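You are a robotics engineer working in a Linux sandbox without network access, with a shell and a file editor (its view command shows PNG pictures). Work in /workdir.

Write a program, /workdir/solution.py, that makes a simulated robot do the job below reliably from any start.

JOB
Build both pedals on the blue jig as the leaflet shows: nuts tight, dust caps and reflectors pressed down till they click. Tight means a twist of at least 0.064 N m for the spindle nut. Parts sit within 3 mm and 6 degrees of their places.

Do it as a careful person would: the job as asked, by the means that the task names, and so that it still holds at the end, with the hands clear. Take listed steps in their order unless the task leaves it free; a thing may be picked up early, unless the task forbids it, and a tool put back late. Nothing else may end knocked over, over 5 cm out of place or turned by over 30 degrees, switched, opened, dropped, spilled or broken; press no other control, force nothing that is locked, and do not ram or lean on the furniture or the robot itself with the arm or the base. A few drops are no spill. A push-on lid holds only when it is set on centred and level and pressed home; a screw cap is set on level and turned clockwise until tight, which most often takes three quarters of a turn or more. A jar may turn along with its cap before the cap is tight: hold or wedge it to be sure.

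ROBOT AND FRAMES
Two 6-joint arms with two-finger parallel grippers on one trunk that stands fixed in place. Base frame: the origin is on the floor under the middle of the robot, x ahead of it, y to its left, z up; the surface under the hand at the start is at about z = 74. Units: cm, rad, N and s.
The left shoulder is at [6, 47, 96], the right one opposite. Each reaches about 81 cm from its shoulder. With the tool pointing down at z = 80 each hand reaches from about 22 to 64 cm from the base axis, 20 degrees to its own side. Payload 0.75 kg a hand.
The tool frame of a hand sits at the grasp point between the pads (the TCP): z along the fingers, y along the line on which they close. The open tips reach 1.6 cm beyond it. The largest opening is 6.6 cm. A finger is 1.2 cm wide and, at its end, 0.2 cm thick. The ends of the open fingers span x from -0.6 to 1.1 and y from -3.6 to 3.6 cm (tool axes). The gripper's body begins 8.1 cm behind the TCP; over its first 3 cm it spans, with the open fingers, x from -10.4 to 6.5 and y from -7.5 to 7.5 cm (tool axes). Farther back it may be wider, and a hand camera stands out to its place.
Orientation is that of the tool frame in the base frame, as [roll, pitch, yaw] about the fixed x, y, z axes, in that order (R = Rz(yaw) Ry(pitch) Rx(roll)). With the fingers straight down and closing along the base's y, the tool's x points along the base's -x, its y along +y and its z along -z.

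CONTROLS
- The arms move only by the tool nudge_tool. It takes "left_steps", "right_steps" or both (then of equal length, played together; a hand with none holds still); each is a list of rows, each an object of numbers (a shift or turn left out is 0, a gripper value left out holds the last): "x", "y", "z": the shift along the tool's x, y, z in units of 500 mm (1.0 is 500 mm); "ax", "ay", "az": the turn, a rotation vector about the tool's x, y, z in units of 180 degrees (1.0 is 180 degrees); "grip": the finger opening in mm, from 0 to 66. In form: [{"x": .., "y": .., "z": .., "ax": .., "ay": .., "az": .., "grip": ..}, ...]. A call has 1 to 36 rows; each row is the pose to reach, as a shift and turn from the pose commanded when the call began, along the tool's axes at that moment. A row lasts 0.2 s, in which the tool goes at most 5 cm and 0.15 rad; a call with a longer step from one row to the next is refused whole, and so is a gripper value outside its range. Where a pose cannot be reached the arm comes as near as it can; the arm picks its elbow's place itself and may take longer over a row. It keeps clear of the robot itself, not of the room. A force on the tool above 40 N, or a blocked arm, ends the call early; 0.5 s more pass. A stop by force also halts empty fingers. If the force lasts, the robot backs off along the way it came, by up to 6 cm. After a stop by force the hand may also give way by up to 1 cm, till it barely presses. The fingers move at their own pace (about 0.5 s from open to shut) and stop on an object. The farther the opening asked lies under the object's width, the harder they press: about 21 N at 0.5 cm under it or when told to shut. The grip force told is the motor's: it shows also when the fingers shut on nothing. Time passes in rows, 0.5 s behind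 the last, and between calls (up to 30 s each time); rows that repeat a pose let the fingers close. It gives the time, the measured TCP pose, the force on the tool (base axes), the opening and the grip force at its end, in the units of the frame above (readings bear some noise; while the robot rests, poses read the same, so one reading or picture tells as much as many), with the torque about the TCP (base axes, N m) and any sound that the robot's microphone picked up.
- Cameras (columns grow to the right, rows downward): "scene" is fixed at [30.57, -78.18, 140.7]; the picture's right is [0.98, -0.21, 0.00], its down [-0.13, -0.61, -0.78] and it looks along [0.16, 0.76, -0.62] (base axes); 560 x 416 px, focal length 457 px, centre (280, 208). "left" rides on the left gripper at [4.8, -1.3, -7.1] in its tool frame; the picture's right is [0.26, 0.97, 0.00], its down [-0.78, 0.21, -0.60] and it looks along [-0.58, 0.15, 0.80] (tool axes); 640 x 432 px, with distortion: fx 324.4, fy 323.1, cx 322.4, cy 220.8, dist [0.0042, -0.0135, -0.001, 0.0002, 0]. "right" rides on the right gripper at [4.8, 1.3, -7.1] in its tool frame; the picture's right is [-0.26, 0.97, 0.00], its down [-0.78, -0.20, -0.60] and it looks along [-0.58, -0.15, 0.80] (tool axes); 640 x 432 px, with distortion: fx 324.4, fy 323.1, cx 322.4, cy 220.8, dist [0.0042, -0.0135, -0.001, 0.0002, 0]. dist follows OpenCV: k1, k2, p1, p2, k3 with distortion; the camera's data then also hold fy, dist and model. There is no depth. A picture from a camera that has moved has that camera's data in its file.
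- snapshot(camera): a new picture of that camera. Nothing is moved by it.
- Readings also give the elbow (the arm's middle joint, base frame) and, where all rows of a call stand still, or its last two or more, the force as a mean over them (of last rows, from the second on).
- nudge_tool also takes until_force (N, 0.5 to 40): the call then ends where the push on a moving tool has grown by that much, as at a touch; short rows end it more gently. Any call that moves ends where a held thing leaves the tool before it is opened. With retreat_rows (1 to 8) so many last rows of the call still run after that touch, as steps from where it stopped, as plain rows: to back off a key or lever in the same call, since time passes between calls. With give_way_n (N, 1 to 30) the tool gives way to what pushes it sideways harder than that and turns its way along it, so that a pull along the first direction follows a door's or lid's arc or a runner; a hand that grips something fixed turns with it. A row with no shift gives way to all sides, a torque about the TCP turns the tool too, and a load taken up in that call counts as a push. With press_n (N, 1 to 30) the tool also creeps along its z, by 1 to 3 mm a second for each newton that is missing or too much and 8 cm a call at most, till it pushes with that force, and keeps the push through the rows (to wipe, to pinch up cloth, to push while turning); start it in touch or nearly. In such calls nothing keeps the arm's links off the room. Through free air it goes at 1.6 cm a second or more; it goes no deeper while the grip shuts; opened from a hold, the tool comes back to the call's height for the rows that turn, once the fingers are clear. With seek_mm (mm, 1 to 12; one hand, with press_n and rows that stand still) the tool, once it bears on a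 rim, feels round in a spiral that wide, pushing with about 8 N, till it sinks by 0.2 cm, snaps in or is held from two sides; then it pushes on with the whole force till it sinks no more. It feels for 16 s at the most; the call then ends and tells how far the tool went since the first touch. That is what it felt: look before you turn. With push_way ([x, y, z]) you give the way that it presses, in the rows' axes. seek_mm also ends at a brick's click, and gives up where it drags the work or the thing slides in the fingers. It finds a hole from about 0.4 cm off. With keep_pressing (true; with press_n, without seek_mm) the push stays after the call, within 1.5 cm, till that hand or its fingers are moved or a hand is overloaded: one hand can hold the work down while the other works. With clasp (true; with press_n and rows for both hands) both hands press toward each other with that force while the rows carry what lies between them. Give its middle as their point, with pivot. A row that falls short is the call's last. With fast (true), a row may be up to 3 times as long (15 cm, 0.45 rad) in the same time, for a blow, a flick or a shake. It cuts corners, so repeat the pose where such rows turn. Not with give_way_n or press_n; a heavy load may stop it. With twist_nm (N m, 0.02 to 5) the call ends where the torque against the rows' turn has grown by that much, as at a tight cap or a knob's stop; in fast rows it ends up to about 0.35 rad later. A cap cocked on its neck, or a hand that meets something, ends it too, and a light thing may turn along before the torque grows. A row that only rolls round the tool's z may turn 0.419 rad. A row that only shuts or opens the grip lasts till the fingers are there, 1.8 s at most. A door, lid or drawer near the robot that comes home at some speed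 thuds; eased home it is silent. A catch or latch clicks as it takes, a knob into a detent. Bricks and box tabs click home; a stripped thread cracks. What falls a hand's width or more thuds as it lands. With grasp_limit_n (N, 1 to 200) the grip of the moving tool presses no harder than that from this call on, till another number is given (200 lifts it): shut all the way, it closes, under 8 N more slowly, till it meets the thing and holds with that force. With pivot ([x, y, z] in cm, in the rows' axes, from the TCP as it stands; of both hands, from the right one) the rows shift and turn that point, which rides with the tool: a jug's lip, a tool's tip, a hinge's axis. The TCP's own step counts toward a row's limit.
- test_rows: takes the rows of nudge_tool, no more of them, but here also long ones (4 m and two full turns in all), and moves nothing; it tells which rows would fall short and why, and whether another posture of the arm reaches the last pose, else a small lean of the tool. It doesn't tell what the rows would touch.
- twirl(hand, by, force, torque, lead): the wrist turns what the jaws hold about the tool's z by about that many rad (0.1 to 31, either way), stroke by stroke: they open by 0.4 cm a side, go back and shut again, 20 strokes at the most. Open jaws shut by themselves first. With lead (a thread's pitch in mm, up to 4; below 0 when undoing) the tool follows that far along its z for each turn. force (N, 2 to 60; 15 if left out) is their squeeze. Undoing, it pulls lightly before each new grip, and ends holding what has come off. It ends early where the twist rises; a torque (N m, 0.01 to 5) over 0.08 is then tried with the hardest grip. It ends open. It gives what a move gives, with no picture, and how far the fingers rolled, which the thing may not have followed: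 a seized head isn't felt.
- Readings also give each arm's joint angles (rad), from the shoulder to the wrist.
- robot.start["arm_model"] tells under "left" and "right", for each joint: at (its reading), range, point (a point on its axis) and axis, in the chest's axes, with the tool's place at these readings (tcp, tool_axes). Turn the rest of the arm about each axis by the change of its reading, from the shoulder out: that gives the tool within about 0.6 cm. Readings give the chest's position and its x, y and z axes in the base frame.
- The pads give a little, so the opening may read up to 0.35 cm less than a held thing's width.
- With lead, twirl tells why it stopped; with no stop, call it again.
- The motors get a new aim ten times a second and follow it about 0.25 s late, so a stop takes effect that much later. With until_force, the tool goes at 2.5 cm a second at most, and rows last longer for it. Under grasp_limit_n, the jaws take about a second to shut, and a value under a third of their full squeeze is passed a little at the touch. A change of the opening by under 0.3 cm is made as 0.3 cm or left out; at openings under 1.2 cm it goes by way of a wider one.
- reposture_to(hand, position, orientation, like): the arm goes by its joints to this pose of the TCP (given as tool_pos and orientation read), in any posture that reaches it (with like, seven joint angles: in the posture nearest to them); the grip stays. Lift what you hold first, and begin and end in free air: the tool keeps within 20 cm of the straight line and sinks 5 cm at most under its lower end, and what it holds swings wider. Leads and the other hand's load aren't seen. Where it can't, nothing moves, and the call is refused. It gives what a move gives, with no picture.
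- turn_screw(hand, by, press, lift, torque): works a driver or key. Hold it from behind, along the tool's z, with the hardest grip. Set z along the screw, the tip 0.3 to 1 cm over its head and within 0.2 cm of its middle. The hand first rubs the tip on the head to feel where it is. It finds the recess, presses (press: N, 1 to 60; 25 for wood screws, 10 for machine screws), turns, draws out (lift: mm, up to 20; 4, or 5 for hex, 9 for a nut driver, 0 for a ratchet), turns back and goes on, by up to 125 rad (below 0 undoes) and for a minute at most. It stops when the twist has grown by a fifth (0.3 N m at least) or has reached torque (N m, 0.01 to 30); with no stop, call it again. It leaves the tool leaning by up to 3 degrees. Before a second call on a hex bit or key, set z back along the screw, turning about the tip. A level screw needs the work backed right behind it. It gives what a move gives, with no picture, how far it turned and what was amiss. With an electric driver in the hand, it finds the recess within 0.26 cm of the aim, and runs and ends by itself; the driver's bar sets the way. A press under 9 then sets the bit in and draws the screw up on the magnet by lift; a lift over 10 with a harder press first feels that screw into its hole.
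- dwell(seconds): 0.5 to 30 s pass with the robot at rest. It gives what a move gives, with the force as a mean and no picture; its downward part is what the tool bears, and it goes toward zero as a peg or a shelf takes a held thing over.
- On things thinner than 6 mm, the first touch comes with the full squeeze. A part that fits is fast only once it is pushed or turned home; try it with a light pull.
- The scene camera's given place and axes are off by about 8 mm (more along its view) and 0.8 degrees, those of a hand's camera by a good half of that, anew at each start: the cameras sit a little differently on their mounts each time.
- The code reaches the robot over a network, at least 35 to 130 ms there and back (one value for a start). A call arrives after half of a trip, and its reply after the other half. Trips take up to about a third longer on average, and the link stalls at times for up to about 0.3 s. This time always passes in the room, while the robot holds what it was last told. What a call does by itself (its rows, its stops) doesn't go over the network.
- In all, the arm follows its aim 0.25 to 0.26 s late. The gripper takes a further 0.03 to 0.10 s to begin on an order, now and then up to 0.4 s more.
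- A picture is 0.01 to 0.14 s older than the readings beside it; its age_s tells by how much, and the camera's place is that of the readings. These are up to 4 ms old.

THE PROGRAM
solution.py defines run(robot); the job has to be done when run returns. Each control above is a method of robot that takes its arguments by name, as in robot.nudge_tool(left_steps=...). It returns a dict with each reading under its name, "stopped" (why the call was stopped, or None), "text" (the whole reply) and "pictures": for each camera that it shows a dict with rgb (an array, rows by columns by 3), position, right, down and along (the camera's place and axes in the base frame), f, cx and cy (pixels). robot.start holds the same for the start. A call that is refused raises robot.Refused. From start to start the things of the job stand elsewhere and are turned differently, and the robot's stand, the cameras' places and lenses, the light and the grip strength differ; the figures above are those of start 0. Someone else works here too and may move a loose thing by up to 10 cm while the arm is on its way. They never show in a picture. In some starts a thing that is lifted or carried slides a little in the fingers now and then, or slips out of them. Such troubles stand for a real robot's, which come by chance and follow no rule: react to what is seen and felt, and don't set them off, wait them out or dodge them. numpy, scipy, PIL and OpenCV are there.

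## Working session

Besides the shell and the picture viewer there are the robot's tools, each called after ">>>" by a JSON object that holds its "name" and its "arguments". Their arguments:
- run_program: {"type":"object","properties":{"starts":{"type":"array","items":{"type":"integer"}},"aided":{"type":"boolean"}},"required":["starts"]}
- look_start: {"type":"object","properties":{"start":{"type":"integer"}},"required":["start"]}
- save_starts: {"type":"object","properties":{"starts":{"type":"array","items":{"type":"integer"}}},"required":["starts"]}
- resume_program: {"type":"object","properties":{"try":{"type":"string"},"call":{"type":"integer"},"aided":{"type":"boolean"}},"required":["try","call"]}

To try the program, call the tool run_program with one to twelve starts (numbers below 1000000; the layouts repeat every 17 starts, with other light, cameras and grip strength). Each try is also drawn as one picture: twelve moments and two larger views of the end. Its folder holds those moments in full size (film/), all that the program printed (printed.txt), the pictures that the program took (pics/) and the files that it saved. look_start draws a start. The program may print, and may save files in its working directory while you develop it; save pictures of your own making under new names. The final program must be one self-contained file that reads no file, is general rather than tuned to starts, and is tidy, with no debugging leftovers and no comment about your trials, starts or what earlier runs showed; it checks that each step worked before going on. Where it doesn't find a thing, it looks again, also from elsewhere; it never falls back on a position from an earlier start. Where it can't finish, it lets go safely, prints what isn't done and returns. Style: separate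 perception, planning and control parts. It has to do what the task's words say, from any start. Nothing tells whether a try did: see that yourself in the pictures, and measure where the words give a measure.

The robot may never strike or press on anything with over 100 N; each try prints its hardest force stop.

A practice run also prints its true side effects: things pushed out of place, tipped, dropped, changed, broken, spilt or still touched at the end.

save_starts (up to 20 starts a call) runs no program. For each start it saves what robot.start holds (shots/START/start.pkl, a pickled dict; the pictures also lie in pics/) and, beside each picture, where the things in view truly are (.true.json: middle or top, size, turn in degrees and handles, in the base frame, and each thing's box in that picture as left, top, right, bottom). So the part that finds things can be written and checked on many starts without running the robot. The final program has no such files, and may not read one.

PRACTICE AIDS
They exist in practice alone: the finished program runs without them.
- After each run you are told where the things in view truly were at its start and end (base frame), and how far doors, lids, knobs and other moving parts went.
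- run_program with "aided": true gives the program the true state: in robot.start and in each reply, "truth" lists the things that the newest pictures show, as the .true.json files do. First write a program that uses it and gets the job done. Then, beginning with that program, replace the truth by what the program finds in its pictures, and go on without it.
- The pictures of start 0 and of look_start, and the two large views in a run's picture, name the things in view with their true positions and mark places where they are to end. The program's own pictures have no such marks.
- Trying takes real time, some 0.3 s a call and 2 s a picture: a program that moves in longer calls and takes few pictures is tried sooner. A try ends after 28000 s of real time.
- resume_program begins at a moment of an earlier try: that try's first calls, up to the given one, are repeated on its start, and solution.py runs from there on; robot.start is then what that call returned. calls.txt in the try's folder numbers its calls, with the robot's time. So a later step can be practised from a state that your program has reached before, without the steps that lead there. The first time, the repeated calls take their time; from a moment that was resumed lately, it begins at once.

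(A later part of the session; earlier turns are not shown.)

View /workdir/tmp/a.png

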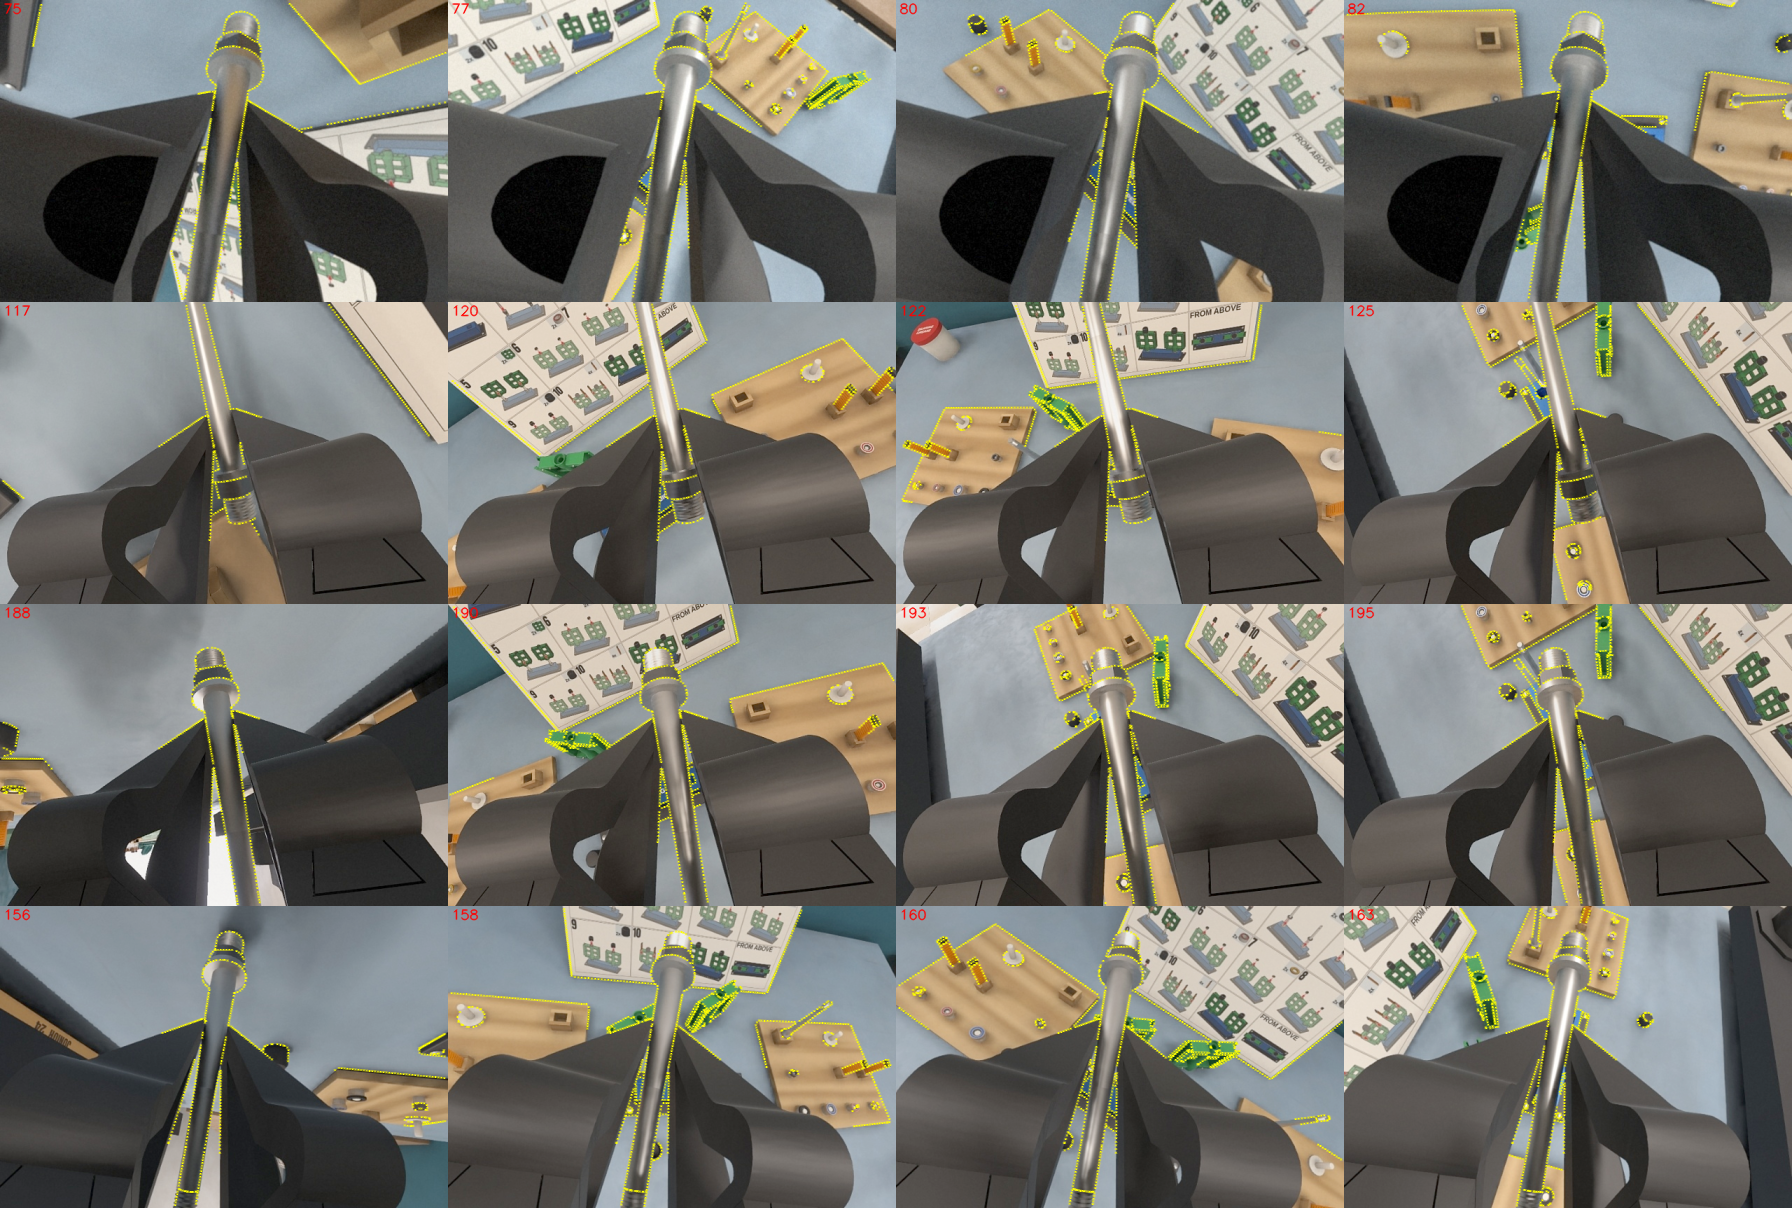

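```bash
cd /workdir; sed -n '/#50 /,/#57 /p' runs/046_start114/log.txt | cut -c1-150 | tail -8; tail -6 runs/046_start118/log.txt | cut -c1-150; sed -n '/#184 /,/#199 /p' runs/046_start113/log.txt | cut -c1-150; sed -n '/#94 /,/#121 /p' runs/046_start119/log.txt | cut -c1-150;  python dev/vs.py 046_start114 4 0.7 52 54 118/137 113/184 186 188 196 199 119/94 97 101 112 112/67 72 105 144
```

```text
#50 PRINT Mishap: the spindle has left the fingers.
#50 == BUILD the left pedal's spindle t=100 cpu=83
#52   look left jig 0.96/413 tray 0.91/104
#54   look left jig 0.96/559 tray 0.92/176
#54 == BUILD the right pedal's spindle t=105 cpu=85
#54 plan 0.8 right final pt [0.  0.  4.2] skew 0 way 0 az 57 lean 35 at [ 60.6 -21.2  80.2] -> az 70 lean 35 at [53.8 -6.1 80.5]
#55 INSPECT right
#57   look right jig 0.95/244 tray 0.98/192
#135 MISHAP the spindle has left the fingers
#135 PRINT Mishap: the spindle has left the fingers.
#135 == BUILD the right pedal's spindle t=268 cpu=113
#137   look right jig 0.87/642 tray 0.92/303
#137 END t=270 cpu=114
#138 PRINT Both pedals are built.
#184   look left jig 0.83/506 tray 0.89/102
#184 flats [72]
#184 spot True spindle free [52.3 -5.2 74.5] tilt 91 yaw -121 [(184, 'spind 0.75/132')]
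#184 plan 13.1 right final pt [0.  0.  4.2] skew 0 way 0 az -3 lean -37 at [53.8 -6.1 74.5] -> az 80 lean 55 at [54.  -0.6 80.3]
#185 PICK right
#187   look right jig 0.90/180 tray 0.82/31 tray 0.96/64
#187   track spindle 0.67/267 spindle free [52.  -5.1 74.7] tilt 90 yaw -120
#189   look right jig 0.85/179 tray 0.83/20 tray 0.37/60
#189   track spindle 0.64/313 spindle free [52.  -5.1 74.7] tilt 90 yaw -120
#190 STOP stopped in row 4 (right hand): the force on the tool passed its limit at 42 N (the readings are from after the stop); the commanded pose is 
#191 MISHAP the right arm was stopped
#192 PRINT Mishap: the right arm was stopped.
#192 == BUILD the right pedal's spindle t=426 cpu=166
#192 plan 13.9 left final pt [0.  0.  7.5] skew 0 way 0 az -27 lean -45 at [50.  -4.  75.3] -> az -80 lean 45 at [53.9 -0.1 84.2]
#193 INSPECT left
#196   look left jig 0.92/228 tray 0.92/182
#196 flats [2]
#196 spot True spindle free [51.9 -4.7 74.7] tilt 90 yaw 57 [(196, 'spind 0.52/143')]
#196 plan 33.3 right REST pt [0.  0.  4.2] skew 0 way 0 az 58 lean 0 at [49.7 -3.7 75.9] -> az 121 lean 4 at [ 46.  -49.2  76.1]
#197 PICK right
#199   look right jig 0.88/454 tray 0.88/22 tray 0.94/51
#94   look left jig 0.89/25 tray 0.79/467
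#94 flats [-46]
#94 spot True spindle free [31.4 27.6 74.8] tilt 93 yaw 176 [(94, 'spind 0.73/155')]
#94 plan 56.6 left REST pt [0.  0.  4.6] skew 45 way 0 az 64 lean -7 at [31.4 28.6 76. ] -> az -5 lean -7 at [38.   6.3 75.9]
#94 PICK left
#96   look left tray 0.83/386
#96   track spindle 0.81/166 spindle free [31.5 27.6 74.9] tilt 93 yaw 175
#98   look left tray 0.80/372
#98   track spindle 0.75/190 spindle free [31.5 27.6 74.9] tilt 93 yaw 175
#102   settled [ 0.68 -0.57  1.89] F [-3.3  1.1 17.3]
#103   look left tray 0.66/342
#103   track spindle 0.76/197 spindle free [31.5 27.6 74.8] tilt 94 yaw 174
#103   settled [ 0.69 -1.76  4.38] F [-3.3  1.1 17.3]
#104 STOP stopped in row 1 (left hand): the force on the tool passed its limit at 40 N (the readings are from after the stop); the commanded pose is n
#105   grip 0 gap 0.0 N 22.9 Fz 6.5 tz -0.02
#106   grip 4.0 gap 3.99 N 0.0 Fz 0.2 tz 0.03
#106 MISHAP the fingers missed the spindle
#107 PRINT Mishap: the fingers missed the spindle.
#107 == BUILD the left pedal's spindle t=330 cpu=223
#107 plan 58.7 left REST pt [0.  0.  4.6] skew 45 way 0 az 64 lean 7 at [31.1 29.  76. ] -> az -4 lean 7 at [38.1  6.9 76. ]
#107 INSPECT left
#109   look left tray 0.27/378
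#109 flats [-26]
#109 spot True spindle free [32.2 27.5 74.9] tilt 93 yaw 178 [(109, 'spind 0.72/114')]
#109 plan 10.2 left final pt [0.  0.  7.5] skew 0 way 0 az 77 lean -33 at [32.1 25.4 75.6] -> az -100 lean 60 at [53.5  8.7 84. ]
#109 PICK left
#111   look left tray 0.51/376
#111   track spindle 0.50/107 spindle free [32.2 27.6 74.8] tilt 94 yaw 178
#113   look left tray 0.50/320
#113   track spindle 0.76/118 spindle free [32.1 27.5 74.8] tilt 94 yaw 176
#114   settled [-5.36 -8.15  8.62] F [-7.2 -3.7 28.6]
#115   look left tray 0.50/306
#115   track spindle 0.70/123 spindle free [32.1 27.5 74.8] tilt 94 yaw 176
#115   settled [-6.25 -9.28 10.56] F [-7.2 -3.7 28.6]
#116 STOP stopped in row 2 (left hand): the force on the tool passed its limit at 40 N (the readings are from after the stop); the commanded pose is n
#117   grip 0 gap 0.0 N 0.0 Fz 5.6 tz 0.01
#118   grip 2.2 gap 2.21 N 0.0 Fz -0.2 tz 0.01
#118 MISHAP the fingers missed the spindle
#119 PRINT Mishap: the fingers missed the spindle.
#119 == BUILD the left pedal's spindle t=392 cpu=271
#119 plan 22.5 left final pt [0.  0.  4.6] skew 25 way 0 az 65 lean -21 at [32.1 28.4 75.8] -> az -94 lean 60 at [53.6  8.7 81. ]
#119 INSPECT left
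#121   look left jig 0.71/18 tray 0.83/651
```

View /workdir/tmp/a.png

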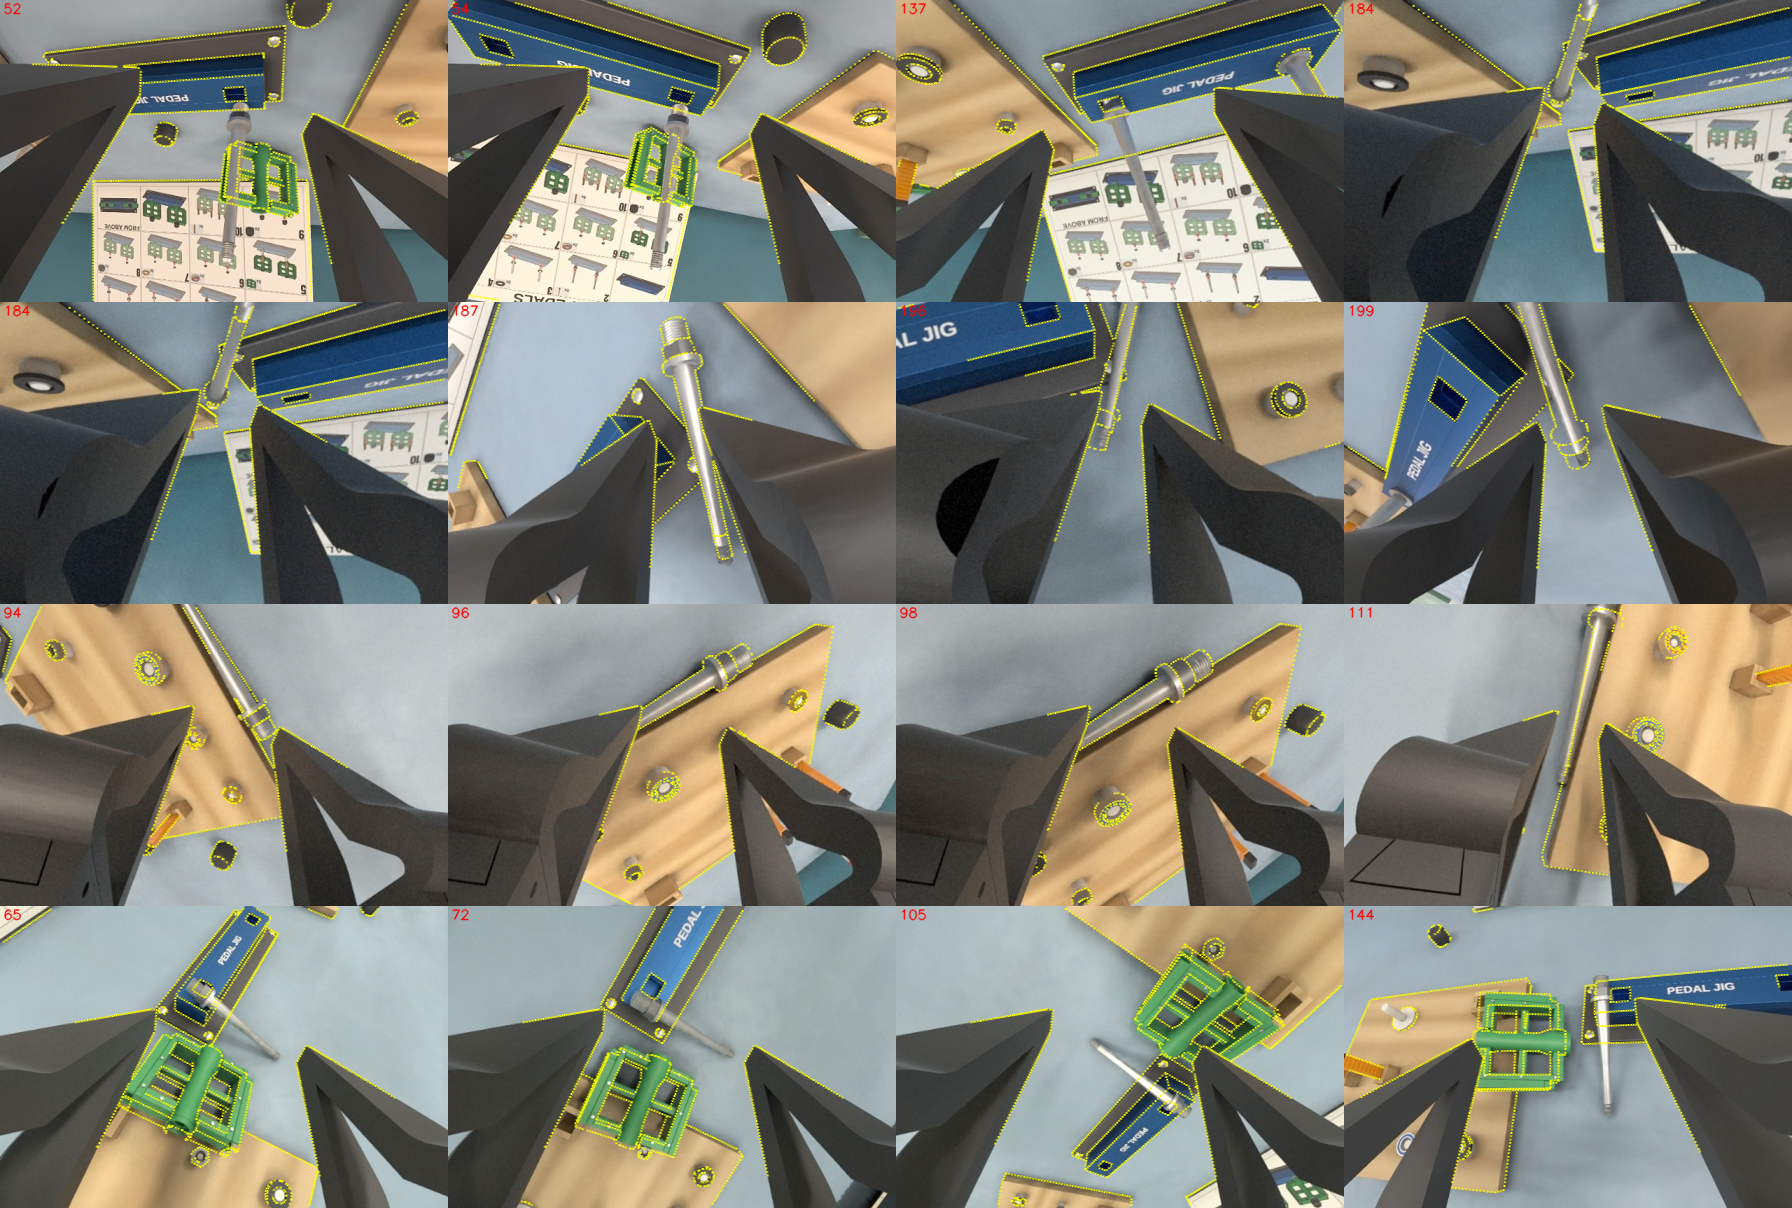

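```bash
cd /workdir; wc -l src/*.py; ls runs | tail -30
```

```text
    88 src/p0_head.py
   118 src/p1_shape.py
   121 src/p2_things.py
   120 src/p3_filter.py
   274 src/p4_view.py
   140 src/p5_hand.py
   410 src/p6_scene.py
   456 src/p7_plan.py
   114 src/p8_arm.py
   391 src/p9_skills.py
   287 src/pa_job.py
  2519 total
043_start118
043_start119
043_start120
043_start121
044_start122
044_start123
044_start124
044_start125
044_start126
044_start127
044_start128
044_start129
044_start130
044_start131
045_start112
045_start113
045_start114
045_start115
045_start116
045_start117
045_start118
045_start119
046_start112
046_start113
046_start114
046_start115
046_start116
046_start117
046_start118
046_start119
```

```bash
cd /workdir; cat src/pa_job.py
```

```text
# ======================================================================================
# The job
# ======================================================================================

class Job:
    """Takes the leaflet's steps in their order, each on both pedals."""

    STEPS = ('spindle', 'seal', 'inner bearing', 'body', 'outer bearing', 'washer', 'nut', 'cap', 'reflector')
    LOOKOUTS = ((42, 45), (41, 24), (40, 4), (61, 4), (62, 25), (62, 46))
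    IN_LINE = math.pi / 2

    def __init__(self, robot):
        self.robot, self.scene = robot, Scene(robot)
        self.planner = Planner(self.scene)
        self.workers = {hand: Worker(robot, self.scene, self.planner, hand) for hand in self.scene.hands}
        self.places, self.crooked, self.sights = [], [], 0

    def use(self, hand):
        """The worker of a hand, with the other hand out of its way."""
        for worker in self.workers.values():
            if worker.hand is not hand:
                worker.park()
        return self.workers[hand]

    def attempt(self, action, *arguments):
        """Tries an action until it works, a few times at most; tells whether it did."""
        for _ in range(6):
            try:
                action(*arguments)
                return True
            except (Mishap, self.robot.Refused) as mishap:
                print(f'Mishap: {mishap}.')
        return False

    # ----- finding things

    def view_of(self, point, distance, sight=-EZ, hands=None, spun=None):
        hand, tool = self.planner.vantage(point, distance, sight, hands)
        worker = self.use(hand)
        worker.travel(tool, None if worker.load else 6.6)
        return worker.look(spun=spun) if self.scene.fixed else self.scene.view(hand)

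    def next_sight(self):
        """A line of sight: straight down at first, and then slanting in ever new directions."""
        self.sights += 1
        return -EZ + 0.55 * (self.sights > 1) * rz(2.2 * self.sights) @ EX

    def views_around(self, point, distance, hands=None):
        views = []
        for _ in range(3):
            with contextlib.suppress(Mishap):
                views.append(self.view_of(point, distance, self.next_sight(), hands))
        return views

    def survey(self):
        """Views of the whole table."""
        sight, views = self.next_sight(), []
        for hand, (x, y) in itertools.product(self.scene.hands, self.LOOKOUTS):
            with contextlib.suppress(Mishap):
                views.append(self.view_of(np.array([x, y * hand.side, TABLE]), 32, sight, [hand]))
        return views

    def explore(self):
        """Finds everything, and gives each pedal the parts on its own side."""
        scene = self.scene
        scene.fixed = []
        views = self.survey()
        with scene.recalling():
            if not scene.lay_out(views):
                raise Mishap('the jig and the trays were not found')
            for part in scene.parts:
                if part.state == 'lost':
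                    scene.spot(part, views)
        for part in scene.parts:
            if part.state == 'lost':
                with contextlib.suppress(Mishap):
                    self.find(part)
        for kind in self.STEPS:
            parts = sorted((part for part in scene.parts if part.name == kind), key=lambda part: -part.position[1])
            wanted = itertools.product(scene.pedals.values(), (1, -1) if kind == 'reflector' else (0,))
            self.places += [Place(pedal, kind, part, end) for (pedal, end), part in zip(wanted, parts)]

    def find(self, part):
        """Looks for a lost part around where it was last, and then all over the table."""
        last = np.array([*part.centre[:2], TABLE + 2])
        if not (on_table(last) and self.follow_up(part, self.views_around(last, 30), last, 30)
                or self.follow_up(part, self.survey(), last, np.inf)):
            part.reset(None, pose(last), spread(0, 0))
            raise Mishap(f'the {part.name} was not found')

    def follow_up(self, part, views, last, within):
        """Looks closely at whatever may be a part in some views, and at its holder; tells whether it was found."""
        with self.scene.recalling():
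            leads = Hunt(self.scene, part, views).leads(last, within) if views else []
        if part.tray and np.linalg.norm(((home := part.tray.pose @ part.home)[:3, 3] - last)[:2]) < min(within, 2.5):
            leads.append(home)
        for lead in leads:
            part.reset(None, lead, spread(0, 0))
            part.state = 'free'
            close = self.views_around(part.centre, 14 + 1.5 * part.shape.radius)
            with self.scene.recalling():
                if self.scene.spot(part, close, part.centre, part.shape.radius + 3):
                    return True
        return False

    def sits(self, place):
        """Looks whether a part that was lost over its place has got into it."""
        part, last, seat = place.part, place.part.pose, place.pose(place.fit.seat)
        if np.linalg.norm((part.centre - seat[:3, 3])[:2]) < 3:
            for across in (-0.4, 0.4):
                sight = np.array([1.8 if place.fit.lean > 0 else 0.4, across, -1])
                with contextlib.suppress(Mishap):
                    view = self.view_of(apply(seat, part.shape.middle), 11 + part.shape.radius, sight, spun=place.pedal.body)
                    place.take(place.yaw_of(last))
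                    if self.scene.confirms(view.recall(self.scene.things), part):
                        return True
                    part.reset(None, last, spread(0, 0))
                    part.lose()
        return False

    # ----- the steps

    def build(self, place):
        """Brings a part to its place and does what makes it stay there."""
        part, pedal = place.part, place.pedal
        for _ in range(8):
            if part.state != 'built':
                self.bring(place)
        if part.state != 'built':
            raise Mishap(f'the {part.name} does not get to its place')
        if place.kind == 'body':
            pedal.body = part
            self.turn(pedal, self.IN_LINE, math.pi, 10 * DEG)
        elif place.kind == 'nut':
            self.tighten(place)
        elif place.kind in SNAPS and not place.clicked:
            self.press(place)
        place.done = True

    def leg(self, place, detour=None):
        """The next leg of a part's way. A loose part that allows no grasp may have been seen wrongly."""
        leg = self.planner.plan(place, detour)
        if leg.hand is None:
            if place.part.parent is None:
                place.part.lose()
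            raise Mishap(f'no grasp takes the {place.kind} to its place')
        return leg

    def bring(self, place, detour=None):
        """Takes a part one leg nearer to its place."""
        part = place.part
        from_holder = part.state == 'free' and part.parent is not None
        if part.state != 'held':
            for lost in self.scene.parts:
                if lost.state == 'lost' and lost is not part and lost.position.any():
                    with contextlib.suppress(Mishap):
                        self.find(lost)
            if part.state == 'lost':
                if self.sits(place):
                    return
                self.find(part)
            self.make_way(place)
            leg = self.leg(place, detour)
            self.use(leg.hand).inspect(part, leg.grasp)
            leg = self.leg(place, detour)
            self.use(leg.hand).pick(part, leg.grasp)
        if place.kind == 'spindle' and not from_holder:
            views = self.views_around(place.pose(SPINDLE_LENGTH)[:3, 3], 25, [part.holder])
            if part.state != 'held':
                return
            with self.scene.recalling():
                self.scene.find_flats(part, views)
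        leg = self.leg(place, detour)
        if leg.final:
            self.use(leg.hand).insert(place, leg.target)
        else:
            self.use(leg.hand).set_down(leg.target)

    def bring_forward(self, place):
        """Moves a loose part to a handier spot, if by its turn the pedals would bar the way to it."""
        earlier = [one for one in self.places[:self.places.index(place)] if not one.done]
        with self.scene.imagining([(one.part, one.base, one.local(one.fit.seat, self.IN_LINE)) for one in earlier]):
            later = self.planner.plan(place).cost
        if later > self.planner.REGRASP and later > self.planner.plan(place, True).cost + 2:
            self.bring(place, True)

    def make_way(self, place):
        """Turns a body on its spindle, if it is in the way of a part or holds a channel out of reach."""
        detour = False if place.end else None
        best = (self.planner.plan(place, detour).cost, None, 0)
        pedals = [place.pedal] if place.end else self.scene.pedals.values()
        for pedal, by in itertools.product(pedals, sorted(np.arange(-165, 181, 15) * DEG, key=abs)[1:]):
            if pedal.body and best[0] > (5 if place.end else 30) + abs(by) and (place.end or abs(by) < 1.6):
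                with self.scene.imagining([(pedal.body, pedal.sway, pedal.body.local @ pose(axes=rz(by)))]):
                    option = self.planner.plan(place, detour).cost + 3 + abs(by), pedal, by
                best = min(best, option, key=lambda one: one[0])
        _, pedal, by = best
        if pedal:
            self.turn(pedal, pedal.yaw + by, 2 * math.pi, 7 * DEG)

    def turn(self, pedal, yaw, period, tolerance):
        """Pushes a body round until it has a yaw; each push goes farther by what the last one that way fell short."""
        short = {1: 0.0, -1: 0.0}
        for _ in range(10):
            before = pedal.yaw
            by = wrap(yaw - before, period)
            if abs(by) < tolerance:
                return
            way = int(np.sign(by))
            by = by / math.ceil(abs(by) / (65 * DEG)) + way * short[way]
            hand, end, axes = self.planner.sweep(pedal.body, by)
            self.use(hand).sweep(pedal.body, by, end, axes)
            short[way] = np.clip(way * wrap(before + by - pedal.yaw), -4 * DEG, 10 * DEG)
        raise Mishap('the body does not turn as it should')

    def tighten(self, place):
        """Screws a nut tight. All tries hold the tool the same way, so that their twists compare."""
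        pedal = place.pedal
        place.wrench = place.wrench or (*self.planner.fingertips(
            apply(pedal.sway.pose, (NUT_HOME + 0.6) * EZ), 0.3, 2.3, (0, -STROKE / 2, -STROKE), skip=[place.part]), [])
        hand, axes, idle = place.wrench
        try:
            self.use(hand).tighten(place.part, pedal, axes, idle)
        finally:
            self.workers[hand].back_off(4)
        with contextlib.suppress(Mishap):
            self.view_of(pedal.body.centre, 20, hands=[hand], spun=pedal.body)

    def press(self, place):
        """Presses a cap or a reflector home. One that stays silent under the hardest push twice may be home already."""
        part, pedal = place.part, place.pedal
        length = math.atan2(part.pose[1, 1], part.pose[0, 1])
        hand, axes = self.planner.fingertips(apply(part.pose, (part.shape.points[:, 2].max() + 0.4) * EZ), 0.02, 0, (0,),
                                             lambda azimuth: abs(place.end) * (wrap(azimuth - length, math.pi) / 0.4) ** 2, [part])
        place.clicked = any(self.use(hand).press(part, pedal, axes) for _ in range(2)) or self.is_home(place)
        if not place.clicked:
            raise Mishap(f'the {part.name} does not click')
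        place.take(place.yaw_of(part.pose))

    def is_home(self, place):
        """Looks from the side whether a part is as deep as it goes."""
        part = place.part
        part.loosen(spread([0, 0, 0.25], 0))
        self.view_of(apply(part.pose, part.shape.points[:, 2].max() * EZ), 13, 1.8 * EX - EZ, spun=place.pedal.body)
        return part.local[2, 3] < SNAPS[place.kind].home + 0.12

    def straighten(self, pedal):
        """Sees that a body is in line with the jig."""
        self.view_of(pedal.body.centre, 20, spun=pedal.body)
        self.turn(pedal, self.IN_LINE, math.pi, 2.5 * DEG)

    def work(self):
        for worker in self.workers.values():
            self.attempt(worker.park)
        if not self.places and not self.attempt(self.explore):
            return
        for place in self.places:
            if place.kind in ('body', 'cap') and place.part.state == 'free' and not self.places[0].done:
                self.attempt(self.bring_forward, place)
                self.attempt(self.empty_hands)
        for k, place in enumerate(self.places):
            if not place.done and all(one.done or one.end for one in self.places[:k] if one.pedal is place.pedal):
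                self.attempt(self.build, place)
                self.attempt(self.empty_hands)
        self.crooked = [pedal for pedal in self.scene.pedals.values() if pedal.body and not self.attempt(self.straighten, pedal)]

    def empty_hands(self):
        for worker in self.workers.values():
            if worker.load:
                worker.set_down(self.planner.parking(worker.load))

    def finish(self):
        """Lets go, takes the hands clear and tells what is not done."""
        self.attempt(self.empty_hands)
        for worker in self.workers.values():
            self.attempt(worker.park)
        undone = [str(place) for place in self.places if not place.done] if self.places else ['the whole job']
        undone += ['bringing a body in line with the jig'] * len(self.crooked)
        print('Not done: ' + ', '.join(undone) + '.' if undone else 'Both pedals are built.')


def run(robot):
    job = Job(robot)
    try:
        job.work()
    finally:
        job.finish()
```

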